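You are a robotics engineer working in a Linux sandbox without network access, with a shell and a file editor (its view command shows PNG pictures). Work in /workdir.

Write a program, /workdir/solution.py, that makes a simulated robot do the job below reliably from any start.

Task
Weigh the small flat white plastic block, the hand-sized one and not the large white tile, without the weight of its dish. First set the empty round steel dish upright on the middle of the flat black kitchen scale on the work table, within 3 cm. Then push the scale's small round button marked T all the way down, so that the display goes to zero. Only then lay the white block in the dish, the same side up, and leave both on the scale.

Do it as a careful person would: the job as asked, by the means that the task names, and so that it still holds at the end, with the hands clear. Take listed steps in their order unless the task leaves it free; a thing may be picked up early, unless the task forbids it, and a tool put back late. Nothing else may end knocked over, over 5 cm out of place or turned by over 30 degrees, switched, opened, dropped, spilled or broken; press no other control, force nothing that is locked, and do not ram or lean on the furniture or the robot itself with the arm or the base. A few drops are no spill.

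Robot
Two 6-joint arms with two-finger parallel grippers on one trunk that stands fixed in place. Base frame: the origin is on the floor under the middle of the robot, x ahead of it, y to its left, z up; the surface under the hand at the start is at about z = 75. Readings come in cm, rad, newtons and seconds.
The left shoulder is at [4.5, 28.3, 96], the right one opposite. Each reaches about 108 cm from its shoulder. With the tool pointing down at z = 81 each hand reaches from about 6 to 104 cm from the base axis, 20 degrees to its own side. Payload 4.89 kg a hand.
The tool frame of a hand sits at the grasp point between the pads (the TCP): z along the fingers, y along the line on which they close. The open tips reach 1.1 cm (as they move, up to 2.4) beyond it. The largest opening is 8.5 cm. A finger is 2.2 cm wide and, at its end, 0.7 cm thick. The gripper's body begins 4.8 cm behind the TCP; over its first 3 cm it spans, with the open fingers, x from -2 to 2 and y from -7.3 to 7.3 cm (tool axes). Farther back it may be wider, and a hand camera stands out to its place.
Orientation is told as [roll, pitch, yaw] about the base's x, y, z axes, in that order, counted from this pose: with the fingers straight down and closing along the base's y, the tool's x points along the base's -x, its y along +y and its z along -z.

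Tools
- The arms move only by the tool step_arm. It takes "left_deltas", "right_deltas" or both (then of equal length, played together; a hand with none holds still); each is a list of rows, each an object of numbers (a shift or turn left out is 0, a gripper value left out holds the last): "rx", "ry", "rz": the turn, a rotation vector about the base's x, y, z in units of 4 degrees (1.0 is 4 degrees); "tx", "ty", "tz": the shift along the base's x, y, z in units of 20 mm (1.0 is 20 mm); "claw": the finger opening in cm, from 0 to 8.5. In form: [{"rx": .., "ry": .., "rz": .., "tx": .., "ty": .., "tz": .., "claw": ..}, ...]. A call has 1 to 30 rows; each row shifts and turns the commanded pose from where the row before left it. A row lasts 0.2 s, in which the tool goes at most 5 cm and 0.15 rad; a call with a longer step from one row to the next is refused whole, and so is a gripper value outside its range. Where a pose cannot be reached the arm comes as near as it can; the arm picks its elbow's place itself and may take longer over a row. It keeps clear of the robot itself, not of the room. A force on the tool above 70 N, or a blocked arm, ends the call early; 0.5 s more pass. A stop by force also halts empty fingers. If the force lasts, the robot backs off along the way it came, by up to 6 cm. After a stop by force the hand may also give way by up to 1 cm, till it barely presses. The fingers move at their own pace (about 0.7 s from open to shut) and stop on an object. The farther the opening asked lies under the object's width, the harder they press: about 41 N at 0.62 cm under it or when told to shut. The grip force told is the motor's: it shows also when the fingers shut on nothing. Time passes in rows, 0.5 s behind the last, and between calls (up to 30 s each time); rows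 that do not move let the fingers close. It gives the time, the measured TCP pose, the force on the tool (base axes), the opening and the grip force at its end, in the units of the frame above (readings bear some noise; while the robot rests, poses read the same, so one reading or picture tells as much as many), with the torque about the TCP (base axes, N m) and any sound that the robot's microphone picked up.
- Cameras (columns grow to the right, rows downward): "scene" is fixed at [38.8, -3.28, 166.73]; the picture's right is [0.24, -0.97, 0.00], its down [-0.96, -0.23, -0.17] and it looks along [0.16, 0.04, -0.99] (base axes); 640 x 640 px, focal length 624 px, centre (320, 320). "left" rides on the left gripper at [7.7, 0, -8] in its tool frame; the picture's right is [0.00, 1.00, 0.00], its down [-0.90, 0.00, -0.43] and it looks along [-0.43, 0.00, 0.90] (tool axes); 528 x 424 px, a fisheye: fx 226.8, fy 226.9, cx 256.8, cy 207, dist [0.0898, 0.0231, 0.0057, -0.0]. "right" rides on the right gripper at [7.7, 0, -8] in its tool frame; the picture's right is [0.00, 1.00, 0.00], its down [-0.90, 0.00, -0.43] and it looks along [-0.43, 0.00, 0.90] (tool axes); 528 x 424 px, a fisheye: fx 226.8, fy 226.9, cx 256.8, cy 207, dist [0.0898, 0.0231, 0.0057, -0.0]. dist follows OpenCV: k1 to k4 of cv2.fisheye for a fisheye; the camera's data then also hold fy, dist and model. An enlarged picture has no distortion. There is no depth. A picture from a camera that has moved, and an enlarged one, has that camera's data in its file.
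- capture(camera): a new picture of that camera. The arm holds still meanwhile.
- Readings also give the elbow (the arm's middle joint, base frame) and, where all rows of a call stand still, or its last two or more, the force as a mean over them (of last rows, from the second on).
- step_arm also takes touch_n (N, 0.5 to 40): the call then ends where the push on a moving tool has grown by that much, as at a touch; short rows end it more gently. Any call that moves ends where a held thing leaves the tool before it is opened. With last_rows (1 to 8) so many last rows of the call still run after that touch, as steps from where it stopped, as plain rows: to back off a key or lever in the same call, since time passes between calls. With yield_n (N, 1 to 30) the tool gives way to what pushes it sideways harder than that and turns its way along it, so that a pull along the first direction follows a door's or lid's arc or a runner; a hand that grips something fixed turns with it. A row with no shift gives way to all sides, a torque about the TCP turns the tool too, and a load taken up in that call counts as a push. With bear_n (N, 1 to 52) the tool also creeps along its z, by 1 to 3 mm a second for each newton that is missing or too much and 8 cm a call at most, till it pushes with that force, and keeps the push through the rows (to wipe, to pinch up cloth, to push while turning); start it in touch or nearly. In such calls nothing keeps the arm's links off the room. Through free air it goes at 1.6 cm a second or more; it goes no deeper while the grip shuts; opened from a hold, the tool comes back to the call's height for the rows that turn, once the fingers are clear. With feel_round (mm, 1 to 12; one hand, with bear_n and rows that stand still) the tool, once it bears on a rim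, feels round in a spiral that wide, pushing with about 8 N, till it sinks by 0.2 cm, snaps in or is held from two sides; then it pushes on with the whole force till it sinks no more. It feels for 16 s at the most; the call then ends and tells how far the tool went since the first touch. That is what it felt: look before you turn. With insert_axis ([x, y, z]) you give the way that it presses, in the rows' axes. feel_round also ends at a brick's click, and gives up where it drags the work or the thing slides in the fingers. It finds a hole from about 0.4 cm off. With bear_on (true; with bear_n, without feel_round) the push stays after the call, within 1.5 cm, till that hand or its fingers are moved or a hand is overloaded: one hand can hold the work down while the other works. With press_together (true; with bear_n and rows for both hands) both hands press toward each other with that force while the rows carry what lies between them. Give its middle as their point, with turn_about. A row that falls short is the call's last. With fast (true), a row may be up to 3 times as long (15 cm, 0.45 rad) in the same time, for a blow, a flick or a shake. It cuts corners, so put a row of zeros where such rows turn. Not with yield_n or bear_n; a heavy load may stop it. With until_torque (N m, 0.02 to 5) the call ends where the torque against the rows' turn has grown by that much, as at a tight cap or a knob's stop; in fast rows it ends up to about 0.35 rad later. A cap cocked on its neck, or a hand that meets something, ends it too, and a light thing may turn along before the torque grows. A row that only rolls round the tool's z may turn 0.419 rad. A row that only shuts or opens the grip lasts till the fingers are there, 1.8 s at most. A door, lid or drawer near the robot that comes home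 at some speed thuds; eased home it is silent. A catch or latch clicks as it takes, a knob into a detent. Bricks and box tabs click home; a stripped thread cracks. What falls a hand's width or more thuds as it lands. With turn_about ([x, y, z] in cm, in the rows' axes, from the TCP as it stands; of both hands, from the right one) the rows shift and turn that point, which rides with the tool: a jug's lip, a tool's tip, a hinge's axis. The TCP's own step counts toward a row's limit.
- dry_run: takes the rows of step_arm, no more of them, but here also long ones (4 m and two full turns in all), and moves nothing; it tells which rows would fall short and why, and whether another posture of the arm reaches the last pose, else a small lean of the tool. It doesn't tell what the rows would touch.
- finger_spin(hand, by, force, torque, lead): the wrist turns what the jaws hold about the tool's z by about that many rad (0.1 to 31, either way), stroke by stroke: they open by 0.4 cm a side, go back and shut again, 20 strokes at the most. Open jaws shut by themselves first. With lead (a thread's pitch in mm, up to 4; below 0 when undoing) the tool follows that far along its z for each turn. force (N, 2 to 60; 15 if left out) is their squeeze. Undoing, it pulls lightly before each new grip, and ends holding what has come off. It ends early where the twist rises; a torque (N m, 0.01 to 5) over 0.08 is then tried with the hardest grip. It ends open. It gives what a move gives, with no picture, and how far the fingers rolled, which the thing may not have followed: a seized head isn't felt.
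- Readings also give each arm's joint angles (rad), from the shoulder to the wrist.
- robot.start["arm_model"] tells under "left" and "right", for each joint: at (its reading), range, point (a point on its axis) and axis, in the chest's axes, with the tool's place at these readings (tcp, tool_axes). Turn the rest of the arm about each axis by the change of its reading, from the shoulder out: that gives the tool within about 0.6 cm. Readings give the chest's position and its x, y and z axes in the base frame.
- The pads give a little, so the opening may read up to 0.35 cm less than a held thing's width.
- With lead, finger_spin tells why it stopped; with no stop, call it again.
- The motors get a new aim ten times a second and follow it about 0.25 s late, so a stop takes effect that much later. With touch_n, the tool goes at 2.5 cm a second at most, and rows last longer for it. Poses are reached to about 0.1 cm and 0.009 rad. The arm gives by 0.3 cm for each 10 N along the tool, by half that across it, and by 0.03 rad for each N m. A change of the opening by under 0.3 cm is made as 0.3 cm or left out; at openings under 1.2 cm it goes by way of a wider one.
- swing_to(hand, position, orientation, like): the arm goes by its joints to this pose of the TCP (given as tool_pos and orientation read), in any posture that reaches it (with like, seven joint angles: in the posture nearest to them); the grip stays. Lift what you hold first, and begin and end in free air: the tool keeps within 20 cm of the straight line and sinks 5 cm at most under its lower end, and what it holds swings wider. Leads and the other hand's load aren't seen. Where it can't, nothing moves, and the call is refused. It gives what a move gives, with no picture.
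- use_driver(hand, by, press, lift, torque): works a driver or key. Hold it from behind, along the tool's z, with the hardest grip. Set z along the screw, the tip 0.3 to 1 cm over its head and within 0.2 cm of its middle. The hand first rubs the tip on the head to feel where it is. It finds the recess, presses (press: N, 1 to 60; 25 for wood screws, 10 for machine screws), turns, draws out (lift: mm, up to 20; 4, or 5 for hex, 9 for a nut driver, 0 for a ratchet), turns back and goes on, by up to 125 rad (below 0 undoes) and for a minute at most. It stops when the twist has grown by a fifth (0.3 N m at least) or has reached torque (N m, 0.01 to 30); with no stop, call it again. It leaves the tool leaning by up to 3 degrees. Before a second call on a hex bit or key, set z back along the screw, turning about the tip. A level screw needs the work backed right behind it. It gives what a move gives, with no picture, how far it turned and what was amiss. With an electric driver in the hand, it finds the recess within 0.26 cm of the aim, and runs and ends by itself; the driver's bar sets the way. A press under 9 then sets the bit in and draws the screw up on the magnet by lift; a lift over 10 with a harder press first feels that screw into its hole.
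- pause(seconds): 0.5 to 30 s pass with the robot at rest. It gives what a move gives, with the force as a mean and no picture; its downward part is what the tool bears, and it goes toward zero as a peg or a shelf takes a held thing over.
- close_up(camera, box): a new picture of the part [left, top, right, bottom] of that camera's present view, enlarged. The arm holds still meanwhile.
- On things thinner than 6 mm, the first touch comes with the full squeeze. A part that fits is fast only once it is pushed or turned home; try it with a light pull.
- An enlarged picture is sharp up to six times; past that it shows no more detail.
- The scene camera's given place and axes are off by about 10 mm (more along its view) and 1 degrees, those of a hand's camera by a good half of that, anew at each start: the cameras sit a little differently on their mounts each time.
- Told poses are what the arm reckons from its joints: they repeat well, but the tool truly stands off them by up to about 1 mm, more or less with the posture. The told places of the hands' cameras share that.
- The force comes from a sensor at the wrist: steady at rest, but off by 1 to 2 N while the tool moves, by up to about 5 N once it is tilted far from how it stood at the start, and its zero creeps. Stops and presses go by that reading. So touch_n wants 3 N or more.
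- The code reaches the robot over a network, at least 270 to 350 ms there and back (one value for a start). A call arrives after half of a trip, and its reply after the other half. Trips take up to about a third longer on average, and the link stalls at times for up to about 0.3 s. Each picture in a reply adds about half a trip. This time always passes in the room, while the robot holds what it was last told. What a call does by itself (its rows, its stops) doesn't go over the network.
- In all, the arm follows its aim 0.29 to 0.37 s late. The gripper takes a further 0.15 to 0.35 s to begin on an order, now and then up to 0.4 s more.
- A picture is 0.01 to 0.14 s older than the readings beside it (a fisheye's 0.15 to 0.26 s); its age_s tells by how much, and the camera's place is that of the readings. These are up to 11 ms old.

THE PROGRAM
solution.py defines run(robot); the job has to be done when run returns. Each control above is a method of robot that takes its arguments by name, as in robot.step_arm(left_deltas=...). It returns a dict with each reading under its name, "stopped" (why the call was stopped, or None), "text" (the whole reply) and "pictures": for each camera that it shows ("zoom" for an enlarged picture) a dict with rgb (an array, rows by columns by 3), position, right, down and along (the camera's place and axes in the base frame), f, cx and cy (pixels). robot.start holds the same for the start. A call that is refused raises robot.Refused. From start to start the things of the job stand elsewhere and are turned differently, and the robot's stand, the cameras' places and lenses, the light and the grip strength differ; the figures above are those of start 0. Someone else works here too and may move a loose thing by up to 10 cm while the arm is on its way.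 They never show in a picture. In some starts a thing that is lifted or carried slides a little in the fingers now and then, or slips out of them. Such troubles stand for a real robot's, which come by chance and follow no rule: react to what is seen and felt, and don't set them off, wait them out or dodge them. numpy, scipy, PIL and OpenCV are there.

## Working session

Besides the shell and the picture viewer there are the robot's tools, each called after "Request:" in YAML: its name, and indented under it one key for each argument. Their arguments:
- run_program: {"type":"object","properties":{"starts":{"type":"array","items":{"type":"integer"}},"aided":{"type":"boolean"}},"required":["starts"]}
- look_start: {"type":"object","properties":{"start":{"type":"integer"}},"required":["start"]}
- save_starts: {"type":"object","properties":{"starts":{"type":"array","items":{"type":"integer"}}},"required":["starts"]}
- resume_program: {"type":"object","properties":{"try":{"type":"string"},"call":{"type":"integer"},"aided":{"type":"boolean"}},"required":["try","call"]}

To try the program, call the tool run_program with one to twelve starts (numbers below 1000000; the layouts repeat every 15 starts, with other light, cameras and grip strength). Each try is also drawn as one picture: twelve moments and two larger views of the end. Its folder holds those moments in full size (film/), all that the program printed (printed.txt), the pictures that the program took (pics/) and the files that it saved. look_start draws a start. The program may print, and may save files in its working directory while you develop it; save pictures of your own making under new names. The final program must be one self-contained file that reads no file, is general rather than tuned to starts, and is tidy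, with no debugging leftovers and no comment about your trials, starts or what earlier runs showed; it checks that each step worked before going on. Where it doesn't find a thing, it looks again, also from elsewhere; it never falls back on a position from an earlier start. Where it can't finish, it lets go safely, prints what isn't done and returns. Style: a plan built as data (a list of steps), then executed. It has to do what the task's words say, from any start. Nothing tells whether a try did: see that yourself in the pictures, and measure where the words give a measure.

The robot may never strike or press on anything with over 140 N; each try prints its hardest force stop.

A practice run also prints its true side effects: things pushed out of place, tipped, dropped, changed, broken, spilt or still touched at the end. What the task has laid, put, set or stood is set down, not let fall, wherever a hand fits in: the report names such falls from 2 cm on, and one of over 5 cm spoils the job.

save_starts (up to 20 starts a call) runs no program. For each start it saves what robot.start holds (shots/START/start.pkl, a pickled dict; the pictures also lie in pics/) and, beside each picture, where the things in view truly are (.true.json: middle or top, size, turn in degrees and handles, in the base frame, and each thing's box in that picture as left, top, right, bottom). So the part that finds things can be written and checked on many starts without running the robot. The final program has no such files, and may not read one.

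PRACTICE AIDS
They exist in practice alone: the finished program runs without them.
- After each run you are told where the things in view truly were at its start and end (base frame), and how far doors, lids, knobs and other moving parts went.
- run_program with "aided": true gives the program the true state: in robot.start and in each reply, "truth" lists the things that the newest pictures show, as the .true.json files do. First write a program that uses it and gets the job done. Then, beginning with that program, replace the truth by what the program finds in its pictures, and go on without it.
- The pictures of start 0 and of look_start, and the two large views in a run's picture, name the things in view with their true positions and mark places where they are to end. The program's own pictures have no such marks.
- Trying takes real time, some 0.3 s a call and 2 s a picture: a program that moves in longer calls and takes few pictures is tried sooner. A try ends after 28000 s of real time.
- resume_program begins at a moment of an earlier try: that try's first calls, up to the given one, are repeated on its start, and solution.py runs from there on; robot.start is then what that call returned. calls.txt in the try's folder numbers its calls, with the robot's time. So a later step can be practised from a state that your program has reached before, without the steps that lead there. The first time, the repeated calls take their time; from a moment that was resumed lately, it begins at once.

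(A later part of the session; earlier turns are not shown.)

```bash
cd /workdir && ls dev runs && cat dev/build.sh && wc -l dev/p*.py dev/hooks.py && cat dev/p0.py dev/p1.py
```

```text
dev:
base.py
build.sh
cam.py
data.py
final.py
h0.png
h1.png
hooks.py
kin.py
lv.py
m0.png
m1.png
m2.png
mont.py
mont2.py
mounts.pkl
p0.py
p1.py
p2.py
p3.py
p4.py
show.py
summ.py
t1.py
t2.py
t3.py
t4.py
t5.py
t6.py
t7.py
t8.py
t9.py
v.png

runs:
002_start0
003_start0
004_start3
005_start3
006_start1
006_start13
006_start17
006_start20
006_start22
006_start26
006_start29
006_start4
006_start8
006_start9
007_start0
008_start0
008_start8
#!/bin/bash
cd /workdir
cat dev/p0.py dev/p1.py dev/p2.py dev/p3.py dev/p4.py > dev/final.py
if [ "$1" = final ]; then cp dev/final.py solution.py; else cat dev/final.py dev/hooks.py > solution.py; fi
python3 -m py_compile solution.py && wc -l solution.py
   93 dev/p0.py
  121 dev/p1.py
  201 dev/p2.py
  186 dev/p3.py
  484 dev/p4.py
   52 dev/hooks.py
 1137 total
"""Weigh the white block: dish onto the scale, tare, block into the dish.

Lengths are in cm and poses are 4 x 4 matrices in the robot's base frame.
"""
from collections import Counter, namedtuple
from functools import lru_cache
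from itertools import combinations, product

import cv2
import numpy as np
from scipy.optimize import least_squares
from scipy.spatial.transform import Rotation

TABLE = 75.0
WORK_AREA = (42.0, 92.0, -48.0, 44.0)
X, Y, Z = np.eye(3)


class Setback(Exception):
    """Something went otherwise than planned; the hand lets go and the robot looks again."""


# ---------------------------------------------------------------- geometry

def turn(axis, degrees=None):
    """Rotation about an axis, or by a rotation vector if no angle is given."""
    vector = np.array(axis, float) * (1.0 if degrees is None else np.radians(degrees))
    return cv2.Rodrigues(vector)[0]


def frame(position=(0, 0, 0), rotation=np.eye(3)):
    pose = np.eye(4)
    pose[:3, :3], pose[:3, 3] = rotation, position
    return pose


def flat(x, y, z, yaw=0.0):
    return frame((x, y, z), turn(Z, yaw))


def tool(position, yaw=0.0, lean=0.0):
    """Hand pose with the fingers down; a positive lean tips it towards its camera."""
    return frame(position, turn(Z, yaw) @ turn(Y, -lean) @ np.diag([-1.0, 1.0, -1.0]))


def shifted(pose, offset):
    return frame(pose[:3, 3] + offset, pose[:3, :3])


def backed(pose, distance):
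    """Hand pose drawn back along the fingers."""
    return shifted(pose, -distance * pose[:3, 2])


def inverse(pose):
    return np.linalg.inv(pose)


def apply(pose, points):
    return np.asarray(points, float) @ pose[:3, :3].T + pose[:3, 3]


def difference(start, end):
    """Shift and rotation vector that lead from one pose to another."""
    spin = Rotation.from_matrix(end[:3, :3] @ start[:3, :3].T).as_rotvec()
    return end[:3, 3] - start[:3, 3], spin


def nudged(pose, shift, spin):
    return frame(pose[:3, 3] + shift, turn(spin) @ pose[:3, :3])


def yaw_of(pose):
    return np.degrees(np.arctan2(pose[1, 0], pose[0, 0]))


def tilt_of(pose):
    return np.degrees(np.arccos(np.clip(pose[2, 2], -1, 1)))


def apart(a, b):
    """Level distance between two poses."""
    return np.linalg.norm(a[:2, 3] - b[:2, 3])


def tip_reach(opening):
    """How far the finger tips stand beyond the TCP; they swing on 5.7 cm links."""
    return np.sqrt(5.7 ** 2 - (opening / 2 - 0.62) ** 2) - 3.3


def corners(low, high):
    return np.array(list(product(*zip(low, high))), float)


# ---------------------------------------------------------------- pictures

class View:
    """A picture from a hand camera, with the hand's own fingers masked out."""

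    def __init__(self, picture, hand_pose, opening, mount=np.zeros(6)):
        self.hand_pose, self.opening = hand_pose, opening
        self.focal = np.array([picture["f"], picture.get("fy", picture["f"])])
        self.middle = np.array([picture["cx"], picture["cy"]])
        self.dist = picture.get("dist") if picture.get("model") == "fisheye" else None
        axes = np.array([picture[key] for key in ("right", "down", "along")], float).T
        self.told = frame(picture["position"], Rotation.from_matrix(axes).as_matrix())
        self.pose = self.mounted(mount)
        self.rgb = cv2.GaussianBlur(picture["rgb"].astype(np.float32), None, 0.6)
        self.valid = self.unmasked()

    def mounted(self, mount):
        return self.told @ frame(mount[:3], turn(mount[3:]))

    def local(self, points):
        return (np.asarray(points, float) - self.pose[:3, 3]) @ self.pose[:3, :3]

    def project(self, points):
        local = self.local(points)
        radius = np.hypot(local[..., 0], local[..., 1]) + 1e-9
        angle = np.arctan2(radius, local[..., 2])
        if self.dist is None:
            bent = np.tan(np.minimum(angle, 1.5))
        else:
            bent = angle * np.polyval([*self.dist[::-1], 1.0], angle ** 2)
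        return local[..., :2] * (bent / radius)[..., None] * self.focal + self.middle

    def unmasked(self):
        height, width = self.rgb.shape[:2]
        valid = np.zeros((height, width), np.uint8)
        if self.dist is None:
            valid[2:-2, 2:-2] = 1
        else:
            lit = cv2.blur(self.rgb.max(axis=2), (5, 5))[:height // 3] > 12
            rows, columns = np.nonzero(lit)
            reach = np.percentile(np.hypot(columns - self.middle[0], rows - self.middle[1]), 99.5)
            cv2.circle(valid, tuple(int(v) for v in self.middle), int(reach) - 4, 1, -1)
            valid[:2] = valid[-2:] = valid[:, :2] = valid[:, -2:] = 0
        half, tip = self.opening / 2, tip_reach(self.opening)
        parts = [corners((-2, -2.5, -9), (2, 2.5, -6.5))]
        for side in (-1, 1):
            parts += [corners((-1.3, side * (half - 0.15), tip - 4), (1.3, side * (half + 1), tip + 0.25)),
                      np.r_[corners((-2, side * (half - 0.4), tip - 4), (2, side * (half + 3.3), tip - 3.4)),
                            corners((-2, side * 0.3, -8), (2, side * 7.5, -6))]]
        for part in parts:
            cv2.fillConvexPoly(valid, self.hull(apply(self.hand_pose, part)), 0)
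        return valid

    def hull(self, points):
        return cv2.convexHull(self.project(points).astype(np.int32))

    def hide(self, points):
        """Mask out what stands in the way within these points."""
        cv2.fillConvexPoly(self.valid, self.hull(points), 0)

    def colours(self, pixels):
        """Colours at a 2-D array of pixels, and which of them show the room."""
        pixels = pixels.astype(np.float32)
        return (cv2.remap(self.rgb, pixels, None, cv2.INTER_LINEAR),
                cv2.remap(self.valid, pixels, None, cv2.INTER_NEAREST) > 0)

    def sample(self, points):
        return self.colours(self.project(points))


def level_grid(area, height, cell):
    """Points of a level plane; rows run along x and columns along y."""
    x, y = np.meshgrid(np.arange(area[0], area[1], cell), np.arange(area[2], area[3], cell), indexing="ij")
    return np.stack([x, y, np.full_like(x, height)], axis=-1)


def calibrate(views):
    """Error of a hand camera's mount, from marks on the table seen in several pictures."""
    cell = 0.1
    grid = level_grid(WORK_AREA, TABLE + 0.6, cell)
    sift, marks = cv2.SIFT_create(2000, contrastThreshold=0.01), []
    for view in views:
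        rgb, seen = view.sample(grid)
        grey = np.sqrt(np.clip(rgb.mean(axis=2), 0, 255) * 255).astype(np.uint8)
        keys, looks = sift.detectAndCompute(grey, cv2.erode(seen.astype(np.uint8), np.ones((13, 13))))
        keep = [i for i, key in enumerate(keys) if key.size < 12]
        spots = np.array([keys[i].pt[::-1] for i in keep]).reshape(-1, 2) - 0.25
        marks.append((grid[0, 0] + np.pad(spots * cell, ((0, 0), (0, 1))), looks[keep] if keep else None))
    pairs = []
    for a, b in combinations(range(len(views)), 2):
        (spots_a, looks_a), (spots_b, looks_b) = marks[a], marks[b]
        if min(len(spots_a), len(spots_b)) < 2:
            continue
        near = np.linalg.norm(spots_a[:, None] - spots_b, axis=2) < 5
        found = [(best[0].queryIdx, best[0].trainIdx)
                 for best in cv2.BFMatcher().knnMatch(looks_a, looks_b, 2, mask=near.astype(np.uint8))
                 if len(best) == 2 and best[0].distance < min(0.7 * best[1].distance, 230)]
        if found:
            i, j = np.array(found).T
            rays = views[a].local(spots_a[i]), views[b].local(spots_b[j])
            pairs.append((a, b, *(ray / np.linalg.norm(ray, axis=1, keepdims=True) for ray in rays)))
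    if not pairs:
        return None

    def misses(mount):
        poses, found = [view.mounted(mount) for view in views], []
        for a, b, rays_a, rays_b in pairs:
            rays_a, rays_b = rays_a @ poses[a][:3, :3].T, rays_b @ poses[b][:3, :3].T
            base = poses[b][:3, 3] - poses[a][:3, 3]
            size = np.hypot(*(np.linalg.norm(np.cross(base, rays), axis=1) for rays in (rays_a, rays_b)))
            found.append(np.cross(rays_a, rays_b) @ base / size)
        return np.concatenate(found) * views[0].focal[0]

    mount, expected = np.zeros(6), np.repeat([0.6, 0.012], 3)
    for spread in (4.0, 1.5, 0.6):
        mount = least_squares(lambda m: np.r_[misses(m), m / expected], mount,
                              loss="cauchy", f_scale=spread, x_scale=expected).x
    agree = np.abs(misses(mount)) < 1.2
    return mount if agree.sum() >= 60 and agree.mean() > 0.4 else None
```

```bash
cd /workdir && cat dev/p2.py
```

```text
# ---------------------------------------------------------------- finding things

Outline = namedtuple("Outline", "points tangents normals depth cue")
Thing = namedtuple("Thing", "outlines yaws levels least_support")
BRIGHTER, GREYER, ANY_STEP = np.float32([0, 0.5, 0.5]), np.float32([-1, 0.5, 0.5]), None


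def outline(paths, cue, depth=0.0, face=Z, spacing=0.5):
    """Points on the border of a face that lies left of the paths and stands out by the cue."""
    points, tangents = [], []
    for path in paths:
        for a, b in zip(np.array(path[:-1], float), np.array(path[1:], float)):
            length = np.linalg.norm(b - a)
            count = max(1, round(length / spacing))
            points += [a + (b - a) * (i + 0.5) / count for i in range(count)]
            tangents += [(b - a) / length] * count
    return Outline(np.array(points), np.array(tangents), np.cross(tangents, face), -depth * face, cue)


def loop(spots, height):
    return [(x, y, height) for x, y in [*spots, spots[0]]]


def ring(radius, count):
    angles = np.arange(count) * 2 * np.pi / count
    return radius * np.c_[np.cos(angles), np.sin(angles)]


# Each thing has its origin in the middle of its underside.
SCALE_TOP, PAN, BUTTON = 1.8, (1.5, 0.0, 1.8), (-8.6, -5.5, 2.1)
DISPLAY = (-9.78, -7.32, -3.0, 3.0)
DISH_TOP, DISH_RIM, DISH_FLOOR, DISH_FLOOR_RADIUS = 4.15, 7.5, 1.15, 6.35
BLOCK_TOP, BLOCK_WIDTH = 1.4, 6.2
BLOCK_CORNERS = [(-2.85, -5.8), (3.0, -5.55), (3.15, 3.45), (2.25, 4.95), (-3.1, 5.6)]
TABLE_EDGE = -13.4

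THINGS = {
    "scale": Thing(
        [outline([loop([(DISPLAY[i], DISPLAY[j]) for i, j in ((0, 2), (1, 2), (1, 3), (0, 3))], SCALE_TOP)],
                 BRIGHTER, spacing=0.3),
         outline([[(-9 * s, -8.5 * s, 1.5), (9 * s, -8.5 * s, 1.5)] for s in (-1, 1)]
                 + [[(11 * s, -6.5 * s, 1.5), (11 * s, 6.5 * s, 1.5)] for s in (-1, 1)], GREYER, spacing=1.0)],
        yaws=range(0, 360, 4), levels=[0.0], least_support=0.62),
    "dish": Thing(
        [outline([loop(ring(DISH_RIM, 90), DISH_TOP)], ANY_STEP),
         outline([loop(ring(DISH_FLOOR_RADIUS, 30), DISH_FLOOR)], ANY_STEP, spacing=2.0)],
        yaws=[0], levels=[0.0, 0.9, 1.8], least_support=0.6),
    "block": Thing(
        [outline([loop(BLOCK_CORNERS, BLOCK_TOP)], BRIGHTER, BLOCK_TOP, spacing=0.4)],
        yaws=range(0, 360, 6), levels=[0.0, 1.5, 3.0, 4.8], least_support=0.75),
    "locker": Thing(
        [outline([[(10, 9.05, 0), (0, 9.05, 0), (0, -9.05, 0), (4, -9.05, 0)]], GREYER),
         outline([[(TABLE_EDGE, -20, 0), (TABLE_EDGE, 40, 0)]], GREYER, spacing=2.0),
         outline([[(0, 9.05, 12), (0, 9.05, 1)]], GREYER, face=-X)],
        yaws=range(-12, 13, 2), levels=[0.0], least_support=0.5),
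}

# How far a fit may take a thing from its guess: shifts in cm, then turns in rad.
RESTING = np.array([1.5, 1.5, 0.005, 0.001, 0.001, 0.3])
LOOSE = np.array([1.0, 1.0, 0.5, 0.1, 0.1, 0.3])


def edge_field(views, edge, base, area, cell):
    """Outward direction of the edges that the views show at the height of an outline."""
    total, count = 0j, 0.0
    top = base + edge.points[0, 2]
    for view in views:
        for height, away in ((top, 1), (top + edge.depth[2], -1)) if edge.depth.any() else ((top, 0),):
            grid = level_grid(area, height, cell)
            rgb, seen = view.sample(grid)
            seen = cv2.erode(seen.astype(np.uint8), np.ones((5, 5))) > 0
            if edge.cue is ANY_STEP:
                rgb = cv2.GaussianBlur(np.sqrt(255 * rgb), None, 0.8)
                along_x, along_y = np.gradient(rgb, axis=(0, 1))
                slope = (along_x + 1j * along_y)
                field = (slope ** 2).mean(axis=2) / ((np.abs(slope) ** 2).mean(axis=2) + 4.0 ** 2)
            else:
                along_x, along_y = np.gradient(cv2.GaussianBlur(rgb @ edge.cue, None, 1.0))
                slope = -(along_x + 1j * along_y)
                field = slope / np.hypot(np.abs(slope), 8.0 if edge.cue is BRIGHTER else 4.0)
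                sight = grid[..., :2] - view.pose[:2, 3]
                field *= away * (field.real * sight[..., 0] + field.imag * sight[..., 1]) >= 0
            total = total + field * seen
            count = count + seen * (0.5 if away else 1.0)
    return (total / np.maximum(count, 1.0)).astype(np.complex64)


def guesses(thing, views, base, area, count=4, cell=0.25):
    """The likeliest level poses of a thing that rests at a height within an area."""
    border = int(max(np.abs(edge.points).max() for edge in thing.outlines) * 1.3 / cell) + 1
    wide = np.array(area) + min(border * cell, 14.0) * np.array([-1, 1, -1, 1])
    level = [edge for edge in thing.outlines if np.ptp(edge.points[:, 2]) < 1e-6]
    fields = [np.pad(edge_field(views, edge, base, wide, cell), border) for edge in level]
    grid = level_grid(area, base, cell)
    rows, columns = grid.shape[:2]
    origin = border + round((area[0] - wide[0]) / cell)
    best, best_yaw = np.full((rows, columns), -np.inf), np.zeros((rows, columns))
    for yaw in thing.yaws:
        score, rotation = np.zeros((rows, columns), np.float32), turn(Z, yaw)
        for edge, field in zip(level, fields):
            cells = origin + np.round(edge.points @ rotation.T / cell).astype(int)
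            normals = (edge.normals @ rotation.T) @ np.array([1, -1j, 0])
            for (i, j, _), normal in zip(cells, np.complex64(normals ** (2 if edge.cue is ANY_STEP else 1))):
                score += (field[i:i + rows, j:j + columns] * normal).real
        best_yaw[score > best] = yaw
        best = np.maximum(best, score)
    found = []
    for _ in range(count):
        i, j = np.unravel_index(best.argmax(), best.shape)
        found.append((flat(*grid[i, j], best_yaw[i, j]), best[i, j] / sum(len(edge.points) for edge in level)))
        best[np.linalg.norm(grid - grid[i, j], axis=2) < 2.0] = -np.inf
    return found


def trace(edge, pose, view, reach):
    """Look across an outline for its edge: Jacobian, miss, weight and match of each point in view."""
    points, rotation = apply(pose, edge.points), pose[:3, :3]
    normals = edge.normals @ rotation.T
    points += np.outer(((view.pose[:3, 3] - points) * normals).sum(axis=1) > 0, rotation @ edge.depth)
    pixels = view.project(points)
    slope = np.stack([view.project(points + 0.01 * axis) - pixels for axis in (X, Y, Z)], axis=2) * 100
    along = np.einsum("nij,nj->ni", slope, edge.tangents @ rotation.T)
    along /= np.linalg.norm(along, axis=1, keepdims=True)
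    across = along[:, ::-1] * [1, -1]
    gain = np.einsum("ni,nij->nj", across, slope)
    outward = np.sign((gain * normals).sum(axis=1))[:, None]
    across, gain = across * outward, gain * outward
    size = np.linalg.norm(gain, axis=1)
    share = np.linspace(-1, 1, 41)
    offsets = np.outer(np.maximum(reach * size, 3.0), share)
    line = pixels[:, None] + offsets[..., None] * across[:, None]

    def step(direction):
        (inner, seen), (outer, also) = (view.colours(line + side * direction[:, None]) for side in (-1.2, 1.2))
        change = np.linalg.norm(inner - outer, axis=2) / 1.7 if edge.cue is ANY_STEP else (inner - outer) @ edge.cue
        return change, (seen & also).all(axis=1)

    (contrast, seen), lengthwise = step(across), np.abs(step(along)[0])
    noise = np.hypot(0.7, 0.06 * size)
    sharp = (np.maximum(contrast, 0) ** 2 - lengthwise ** 2) / (contrast ** 2 + lengthwise ** 2 + 8.0 ** 2)
    match = np.where(np.abs(offsets) < 1.3 * noise[:, None], sharp, 0).max(axis=1)
    contrast = contrast - 0.5 * lengthwise
    peak = (contrast * (1 - 0.6 * share ** 2)).argmax(axis=1)
    index = np.arange(len(points))
    for _ in range(6):
        peak = np.clip(peak, 1, len(share) - 2)
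        peak += np.stack([contrast[index, peak + i] for i in (-1, 0, 1)]).argmax(axis=0) - 1
    weight = np.clip(sharp[index, peak], 0, 1) * (np.abs(share[peak]) < 0.99)
    jacobian = np.c_[gain, np.cross(points - pose[:3, 3], gain)] / noise[:, None]
    return jacobian[seen], (offsets[index, peak] / noise)[seen], weight[seen], match[seen]


def fit(thing, guess, views, slack, reaches=(0.8, 0.5, 0.3, 0.3), least_seen=0.55):
    """Pose at which a thing's outlines lie on the edges in the views, and the share of them that do."""
    def traced(pose, reach):
        traces = [trace(edge, pose, view, reach) for view in views for edge in thing.outlines]
        return [np.concatenate(part) for part in zip(*traces)]

    pose = guess
    for reach in reaches:
        jacobian, miss, weight, _ = traced(pose, reach)
        moved, change = np.concatenate(difference(guess, pose)), np.zeros(6)
        for spread in (8.0, 4.0, 2.0, 1.5, 1.5):
            weighted = jacobian.T * weight / (1 + ((miss - jacobian @ change) / spread) ** 2) / 4
            change = np.linalg.solve(weighted @ jacobian + np.diag(slack ** -2.0), weighted @ miss - moved / slack ** 2)
        pose = nudged(pose, change[:3], change[3:])
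    match = traced(pose, 0.2)[3]
    return pose, match.sum() / max(len(match), least_seen * sum(len(edge.points) for edge in thing.outlines))


def find(thing, views, area, supports):
    """Pose of a thing within an area, set level on a support where it rests on one; or None."""
    slack = LOOSE if len(thing.levels) > 1 else RESTING
    ranked = sorted((guess for level in thing.levels for guess in guesses(thing, views, TABLE + level, area)),
                    key=lambda guess: -guess[1])
    pose, support = max((fit(thing, guess, views, slack, (1.0, 0.8, 0.5, 0.3, 0.3)) for guess, _ in ranked[:5]),
                        key=lambda found: found[1])
    for height in supports:
        if abs(pose[2, 3] - height) < 0.6 and tilt_of(pose) < 6:
            level, level_support = fit(thing, flat(*pose[:2, 3], height, yaw_of(pose)), views, RESTING)
            if level_support > support - 0.08:
                pose, support = level, level_support
    return pose if support >= thing.least_support else None


def shows_zero(view, scale):
    """Whether the display is in view and holds a single ring-shaped digit before its unit."""
    cell = 0.04
    grid = level_grid(np.array(DISPLAY) + [0.25, -0.25, 0.3, -0.3], SCALE_TOP, cell)
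    rgb, seen = view.sample(apply(scale, grid))
    depth = cv2.morphologyEx(rgb.mean(axis=2), cv2.MORPH_BLACKHAT, np.ones((25, 25)))
    darkest = np.percentile(depth, 98)
    ink = depth > 0.45 * darkest
    columns = np.flatnonzero(ink.sum(axis=0) > 6)
    if not seen.all() or darkest < 15 or not len(columns) or not 2.5 < np.ptp(columns) * cell < 3.7:
        return False
    digit = ink[:, max(columns[-1] - round(1.15 / cell), 0):columns[-1] + 1]
    count, _, boxes, _ = cv2.connectedComponentsWithStats(np.pad(~digit, 1, constant_values=True).astype(np.uint8))
    return bool((boxes[2:count, cv2.CC_STAT_HEIGHT] * cell > 0.7).any())
```

```bash
cd /workdir && cat dev/p3.py dev/hooks.py
```

```text
# ---------------------------------------------------------------- the arm

def rows_between(start, goal, stride, eased):
    """Rows for step_arm that go straight from one pose to another, at most a stride each."""
    shift, spin = difference(start, goal)
    count = max(np.linalg.norm(shift), 22 * np.linalg.norm(spin)) / stride
    share = np.linspace(0, 1, int(count * (1.5 if eased else 1.0)) + 2)
    if eased:
        share = share * share * (3 - 2 * share)
    whole = np.r_[shift / 2, np.degrees(spin) / 4]
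    return [dict(zip(("tx", "ty", "tz", "rx", "ry", "rz"), (whole * part).tolist())) for part in np.diff(share)]


def beads(start, end, count, radius):
    """A row of spheres, each as x, y, z and radius."""
    return np.c_[np.linspace(start, end, count), np.full(count, radius)]


@lru_cache(maxsize=None)
def hand_spheres(opening):
    """Spheres that fill the hand and its camera, in the tool's axes."""
    half, tip = opening / 2, tip_reach(opening)
    parts = [beads((0, 0, -11.5), (0, 0, -27), 7, 3.9), beads((9, 0, -9.6), (4, 0, -11), 3, 2.2)]
    for side, x in product((-1, 1), (-1, 0, 1)):
        pad, outer = (0.75 * x, side * (half + 0.35)), (x, side * (5.4 + 0.2 * half), -7.5)
        parts += [beads((*pad, tip - 0.4), (*pad, tip - 3.7), 5, 0.4),
                  beads((x, side * (half + 0.8), tip - 4.7), (x, side * 1.3, -7.5), 3, 1.0),
                  beads((x, side * (half + 2.05), tip - 4.7), outer, 4, 1.0),
                  beads(outer, (x, side * 3, -9.5), 3, 1.1),
                  beads((-4.4, side * 1.6, -10 + x), (-4.4, 0, -10 + x), 2, 1.3)]
    return np.concatenate(parts)


class Arm:
    """One arm: its readings, its kinematics and its moves."""

    def __init__(self, robot, side):
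        self.robot, self.side, self.readings = robot, side, dict(robot.start)
        model = robot.start["arm_model"][side]
        chest = frame(robot.start["chest position"], np.transpose(robot.start["chest axes"]))
        self.used = [i for i, axis in enumerate(model["axis"]) if any(axis)]
        self.zero, self.limits, points, axes = (np.array(model[key], float)[self.used]
                                                for key in ("at", "range", "point", "axis"))
        self.points = apply(chest, points)
        self.axes = axes @ chest[:3, :3].T / np.linalg.norm(axes, axis=1, keepdims=True)
        self.home = chest @ frame(model["tcp"], Rotation.from_matrix(np.transpose(model["tool_axes"])).as_matrix())

    def reading(self, name):
        return self.readings[f"{self.side}_{name}"]

    @property
    def pose(self):
        rotation = Rotation.from_euler("xyz", self.reading("orientation")).as_matrix()
        return frame(self.reading("tool_pos"), rotation @ np.diag([-1.0, 1.0, -1.0]))

    @property
    def opening(self):
        return float(np.clip(self.reading("gripper_width"), 0, 8.5))

    def links(self, joints):
        """Hand pose, joint places and joint axes at these joint angles."""
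        rotation, shift, points, axes = np.eye(3), np.zeros(3), [], []
        for point, axis, angle in zip(self.points, self.axes, joints - self.zero):
            points.append(rotation @ point + shift)
            axes.append(rotation @ axis)
            rotation = rotation @ turn(axis * angle)
            shift = points[-1] - rotation @ point
        return frame(shift, rotation) @ self.home, np.array(points), np.array(axes)

    def spheres(self, pose):
        """Spheres that fill the forearm and wrist with the hand at a pose; None if it is out of easy reach."""
        joints = np.array(self.reading("joint angles"))[self.used]
        for _ in range(25):
            reached, points, axes = self.links(joints)
            shift, spin = difference(reached, pose)
            miss = np.r_[shift, 30 * spin]
            if np.linalg.norm(miss) < 0.1:
                break
            jacobian = np.c_[np.cross(axes, reached[:3, 3] - points), 30 * axes]
            change = np.linalg.solve(jacobian @ jacobian.T + np.eye(6), jacobian @ miss)
            joints = np.clip(joints + change / max(1.0, 2 * np.abs(change).max()), *(self.limits + [0.08, -0.08]).T)
        else:
            return None
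        if joints[2] < 0.35 or not 0.4 < joints[4] < 2.75:
            return None
        elbow, first, second = points[2:5]
        outward = (first - second) / np.linalg.norm(first - second)
        return np.r_[beads(elbow, first, 9, 4.5), beads(first + 3 * outward, second, 5, 4.2),
                     beads(second, apply(pose, (0, 0, -24)), 4, 4.2)]

    def play(self, rows, **options):
        """Run rows in as many calls as they need; tells why they were stopped, if they were."""
        for first in range(0, len(rows), 30):
            try:
                reply = self.robot.step_arm(**{f"{self.side}_deltas": rows[first:first + 30]}, **options)
            except self.robot.Refused as refusal:
                raise Setback(f"a move was refused: {refusal}")
            self.readings.update(reply)
            if reply["stopped"]:
                return reply["stopped"]
        return None

    def move(self, goal, stride=3.0):
        """Go straight to a pose and make sure of being there."""
        for attempt in range(3):
            shift, spin = difference(self.pose, goal)
            miss = max(np.linalg.norm(shift), 12 * np.linalg.norm(spin))
            if miss < 0.2 or (attempt == 2 and miss < 0.6):
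                return
            stopped = attempt < 2 and self.play(rows_between(self.pose, goal, stride, eased=True))
            if stopped:
                raise Setback(f"the arm was stopped: {stopped}")
        raise Setback("the arm fell short of its goal")

    def feel(self, goal, force, stride=0.3):
        """Go slowly towards a pose; tells whether something was met on the way."""
        return bool(self.play(rows_between(self.pose, goal, stride, eased=False), touch_n=force))

    def bear(self, force, shift=(0, 0, 0), spin=(0, 0, 0)):
        """Push along the fingers with a force, while the hand stands or slides."""
        rows = rows_between(self.pose, nudged(self.pose, shift, spin), 0.7, eased=False)
        stopped = self.play([{"tx": 0.0}] * 6 + rows + [{"tx": 0.0}] * 2, bear_n=force)
        if stopped:
            raise Setback(f"the push was stopped: {stopped}")

    def grip(self, opening):
        self.play([{"claw": float(opening)}] + [{"tx": 0.0}] * 3)


# ---------------------------------------------------------------- room to move

# Boxes, each as its low and its high corner in the frame of the thing that it is fixed to.
BOXES = {
    "table": [((TABLE_EDGE - 0.4, -60, -6), (60, 90, 0))],
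    "locker": [
        ((-0.6, -9.2, 0), (15, 9.1, 13)),          # locker
        ((-1.3, -9.2, 12.8), (15, 9.1, 16.2)),     # its roof
        ((-3.3, -3, 5), (0, -1.6, 13.2)),          # its handle
        ((-2.5, -19.7, 15.8), (2.5, 21.2, 21)),    # lip of the laptop tray
        ((1, -23, 17.8), (6, 23.2, 26)),           # its clamps
        ((5, -19.7, 19), (22, 21.2, 35)),          # its bed
        ((-12.2, -55, 0), (30, -20.8, 3.6)),       # fixture with the tile
        ((-12, -50, 28), (25, -25.5, 55)),         # laser head
        ((7, -21, 0), (30, -9, 5)),                # leads
        ((14.8, 25, 0), (38, 59, 2)),              # laptop
        ((34, 25, 0), (46, 59, 25)),               # its screen
        ((8, 57, 0), (35, 85, 3)),                 # tray of tags
    ],
    "scale": [((-11, -8.5, 0), (11, 8.5, SCALE_TOP))],
    "block": [((-3.1, -5.8, 0), (3.1, 5.6, BLOCK_TOP))],
}
DISH_SECTION = np.array([(0, DISH_FLOOR), (DISH_FLOOR_RADIUS, DISH_FLOOR), (6.2, 0), (7.0, 3.7), (DISH_RIM, DISH_TOP)])

# Points that stand for a thing while it is moved.
SKINS = {
    "dish": np.array([(x, y, z) for radius, z in ((6.3, 0), (DISH_RIM, DISH_TOP)) for x, y in ring(radius, 24)]),
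    "block": np.array([(x, y, z) for z in (0, BLOCK_TOP)
                       for x, y in [*BLOCK_CORNERS, *THINGS["block"].outlines[0].points[::4, :2]]]),
}


def distances(name, pose, points):
    """Distance from each point to a thing; below zero inside a box."""
    local = apply(inverse(pose), points)
    if name == "dish":
        section = np.c_[np.hypot(local[:, 0], local[:, 1]), local[:, 2]][:, None] - DISH_SECTION[:-1]
        runs = np.diff(DISH_SECTION, axis=0)
        share = np.clip((section * runs).sum(axis=2) / (runs ** 2).sum(axis=1), 0, 1)
        return np.linalg.norm(section - share[..., None] * runs, axis=2).min(axis=1) - 0.1
    low, high = np.array(BOXES[name], float).transpose(1, 0, 2)
    beyond = np.maximum(low - local[:, None], local[:, None] - high)
    return (np.linalg.norm(np.maximum(beyond, 0), axis=2) + np.minimum(beyond.max(axis=2), 0)).min(axis=1)


def poses_along(route, spacing=1.5):
    """Poses on the straight legs of a route, each with its distance from the start."""
    samples, covered = [], 0.0
    for start, end in zip(route[:-1], route[1:]):
        shift, spin = difference(start, end)
        length = np.linalg.norm(shift) + 12 * np.linalg.norm(spin)
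        for share in np.linspace(0, 1, int(length / spacing) + 2)[1:]:
            samples.append((nudged(start, share * shift, share * spin), covered + share * length))
        covered += length
    return samples


# ---- dev hooks
import pickle, time as _t
np.set_printoptions(precision=2, suppress=True, linewidth=200)
_LOG = []; _TR = {}; _F = open('dev.txt', 'w')
def _p(*a): print(*a, file=_F, flush=True)
_NAMES = {'scale': 'kitchen scale', 'dish': 'steel parts dish', 'block': 'white plastic block'}
def _ps(p): return '%s y%.0f t%.1f' % (p[:3, 3].round(2), yaw_of(p), tilt_of(p))
def _err(name, p):
    t = _TR.get(_NAMES.get(name))
    if t is None or p is None: return ''
    c = apply(p, (0, 0, {'scale': .9, 'dish': 2.1, 'block': .7}[name]))
    return 'ERR %s tilt %s' % ((c - t['centre']).round(2), t.get('tilt')) + (' dyaw %.1f' % ((yaw_of(p) + 2.7 - t['yaw'] + 180) % 360 - 180) if name == 'block' else '')
class _Robot:
    def __init__(s, r): s.r = r; s.start = r.start; s.Refused = r.Refused; s.n = 0
    def capture(s, **k):
        s.n += 1; rep = s.r.capture(**k); tr = rep.get('truth')
        for t in (tr if isinstance(tr, list) else tr['things']) if tr else []: _TR[t['name']] = t
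        s.pic = rep['pictures']['left']; return rep
    def step_arm(s, **k):
        s.n += 1; rep = s.r.step_arm(**k); h = 'left' if 'left_deltas' in k else 'right'; rows = k[h + '_deltas']
        _p('   #%d t%.0f' % (s.n, rep['time_s']), h[0], len(rows), {a: b for a, b in k.items() if 'deltas' not in a} or '', rows[0].get('claw', ''), rep[h + '_tool_pos'], np.degrees(rep[h + '_orientation']).round(0), 'F', rep[h + '_ft_force'], 'w', rep[h + '_gripper_width'], rep['stopped'] or '')
        return rep
_look = Job.look
def _look2(s):
    v = _look(s); _LOG.append(dict(n=s.robot.n, pic=s.robot.pic, pose=s.arm.pose, opening=s.arm.opening, truth=dict(_TR), at=dict(s.at), load=tuple(s.load) if s.load else None, mount=s.mount)); _p('   #%d picture' % s.robot.n); return v
Job.look = _look2
_fit, _find, _cal, _depth = fit, find, calibrate, [0]
def _name(th): return next(k for k, v in THINGS.items() if v is th)
def fit(th, g, views, *a, **k):
    p, sup = _fit(th, g, views, *a, **k)
    _p('      ' + '    ' * _depth[0] + 'fit', _name(th), len(views), _ps(p), 'sup %.2f' % sup, _err(_name(th), p)); return p, sup
def find(th, *a):
    _depth[0] = 1; p = _find(th, *a); _depth[0] = 0
    _p('      FIND', _name(th), None if p is None else _ps(p), _err(_name(th), p)); return p
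def calibrate(v):
    m = _cal(v); _p('      MOUNT', None if m is None else (m[:3], np.degrees(m[3:]))); return m
_sz = shows_zero
def shows_zero(*a):
    r = _sz(*a); _p('      ZERO', r); return r
def _wrap(st):
    def act(job):
        _p('STEP', st.aim)
        try: st.action(job)
        except Setback as e: _p('SETBACK', e); raise
    return st._replace(action=act)
PLAN = [_wrap(st) for st in PLAN]
_run = run
def run(robot):
    try: _run(_Robot(robot))
    finally: pickle.dump(dict(start={k: v for k, v in robot.start.items() if k != 'pictures'}, log=_LOG), open('log.pkl', 'wb'))
```

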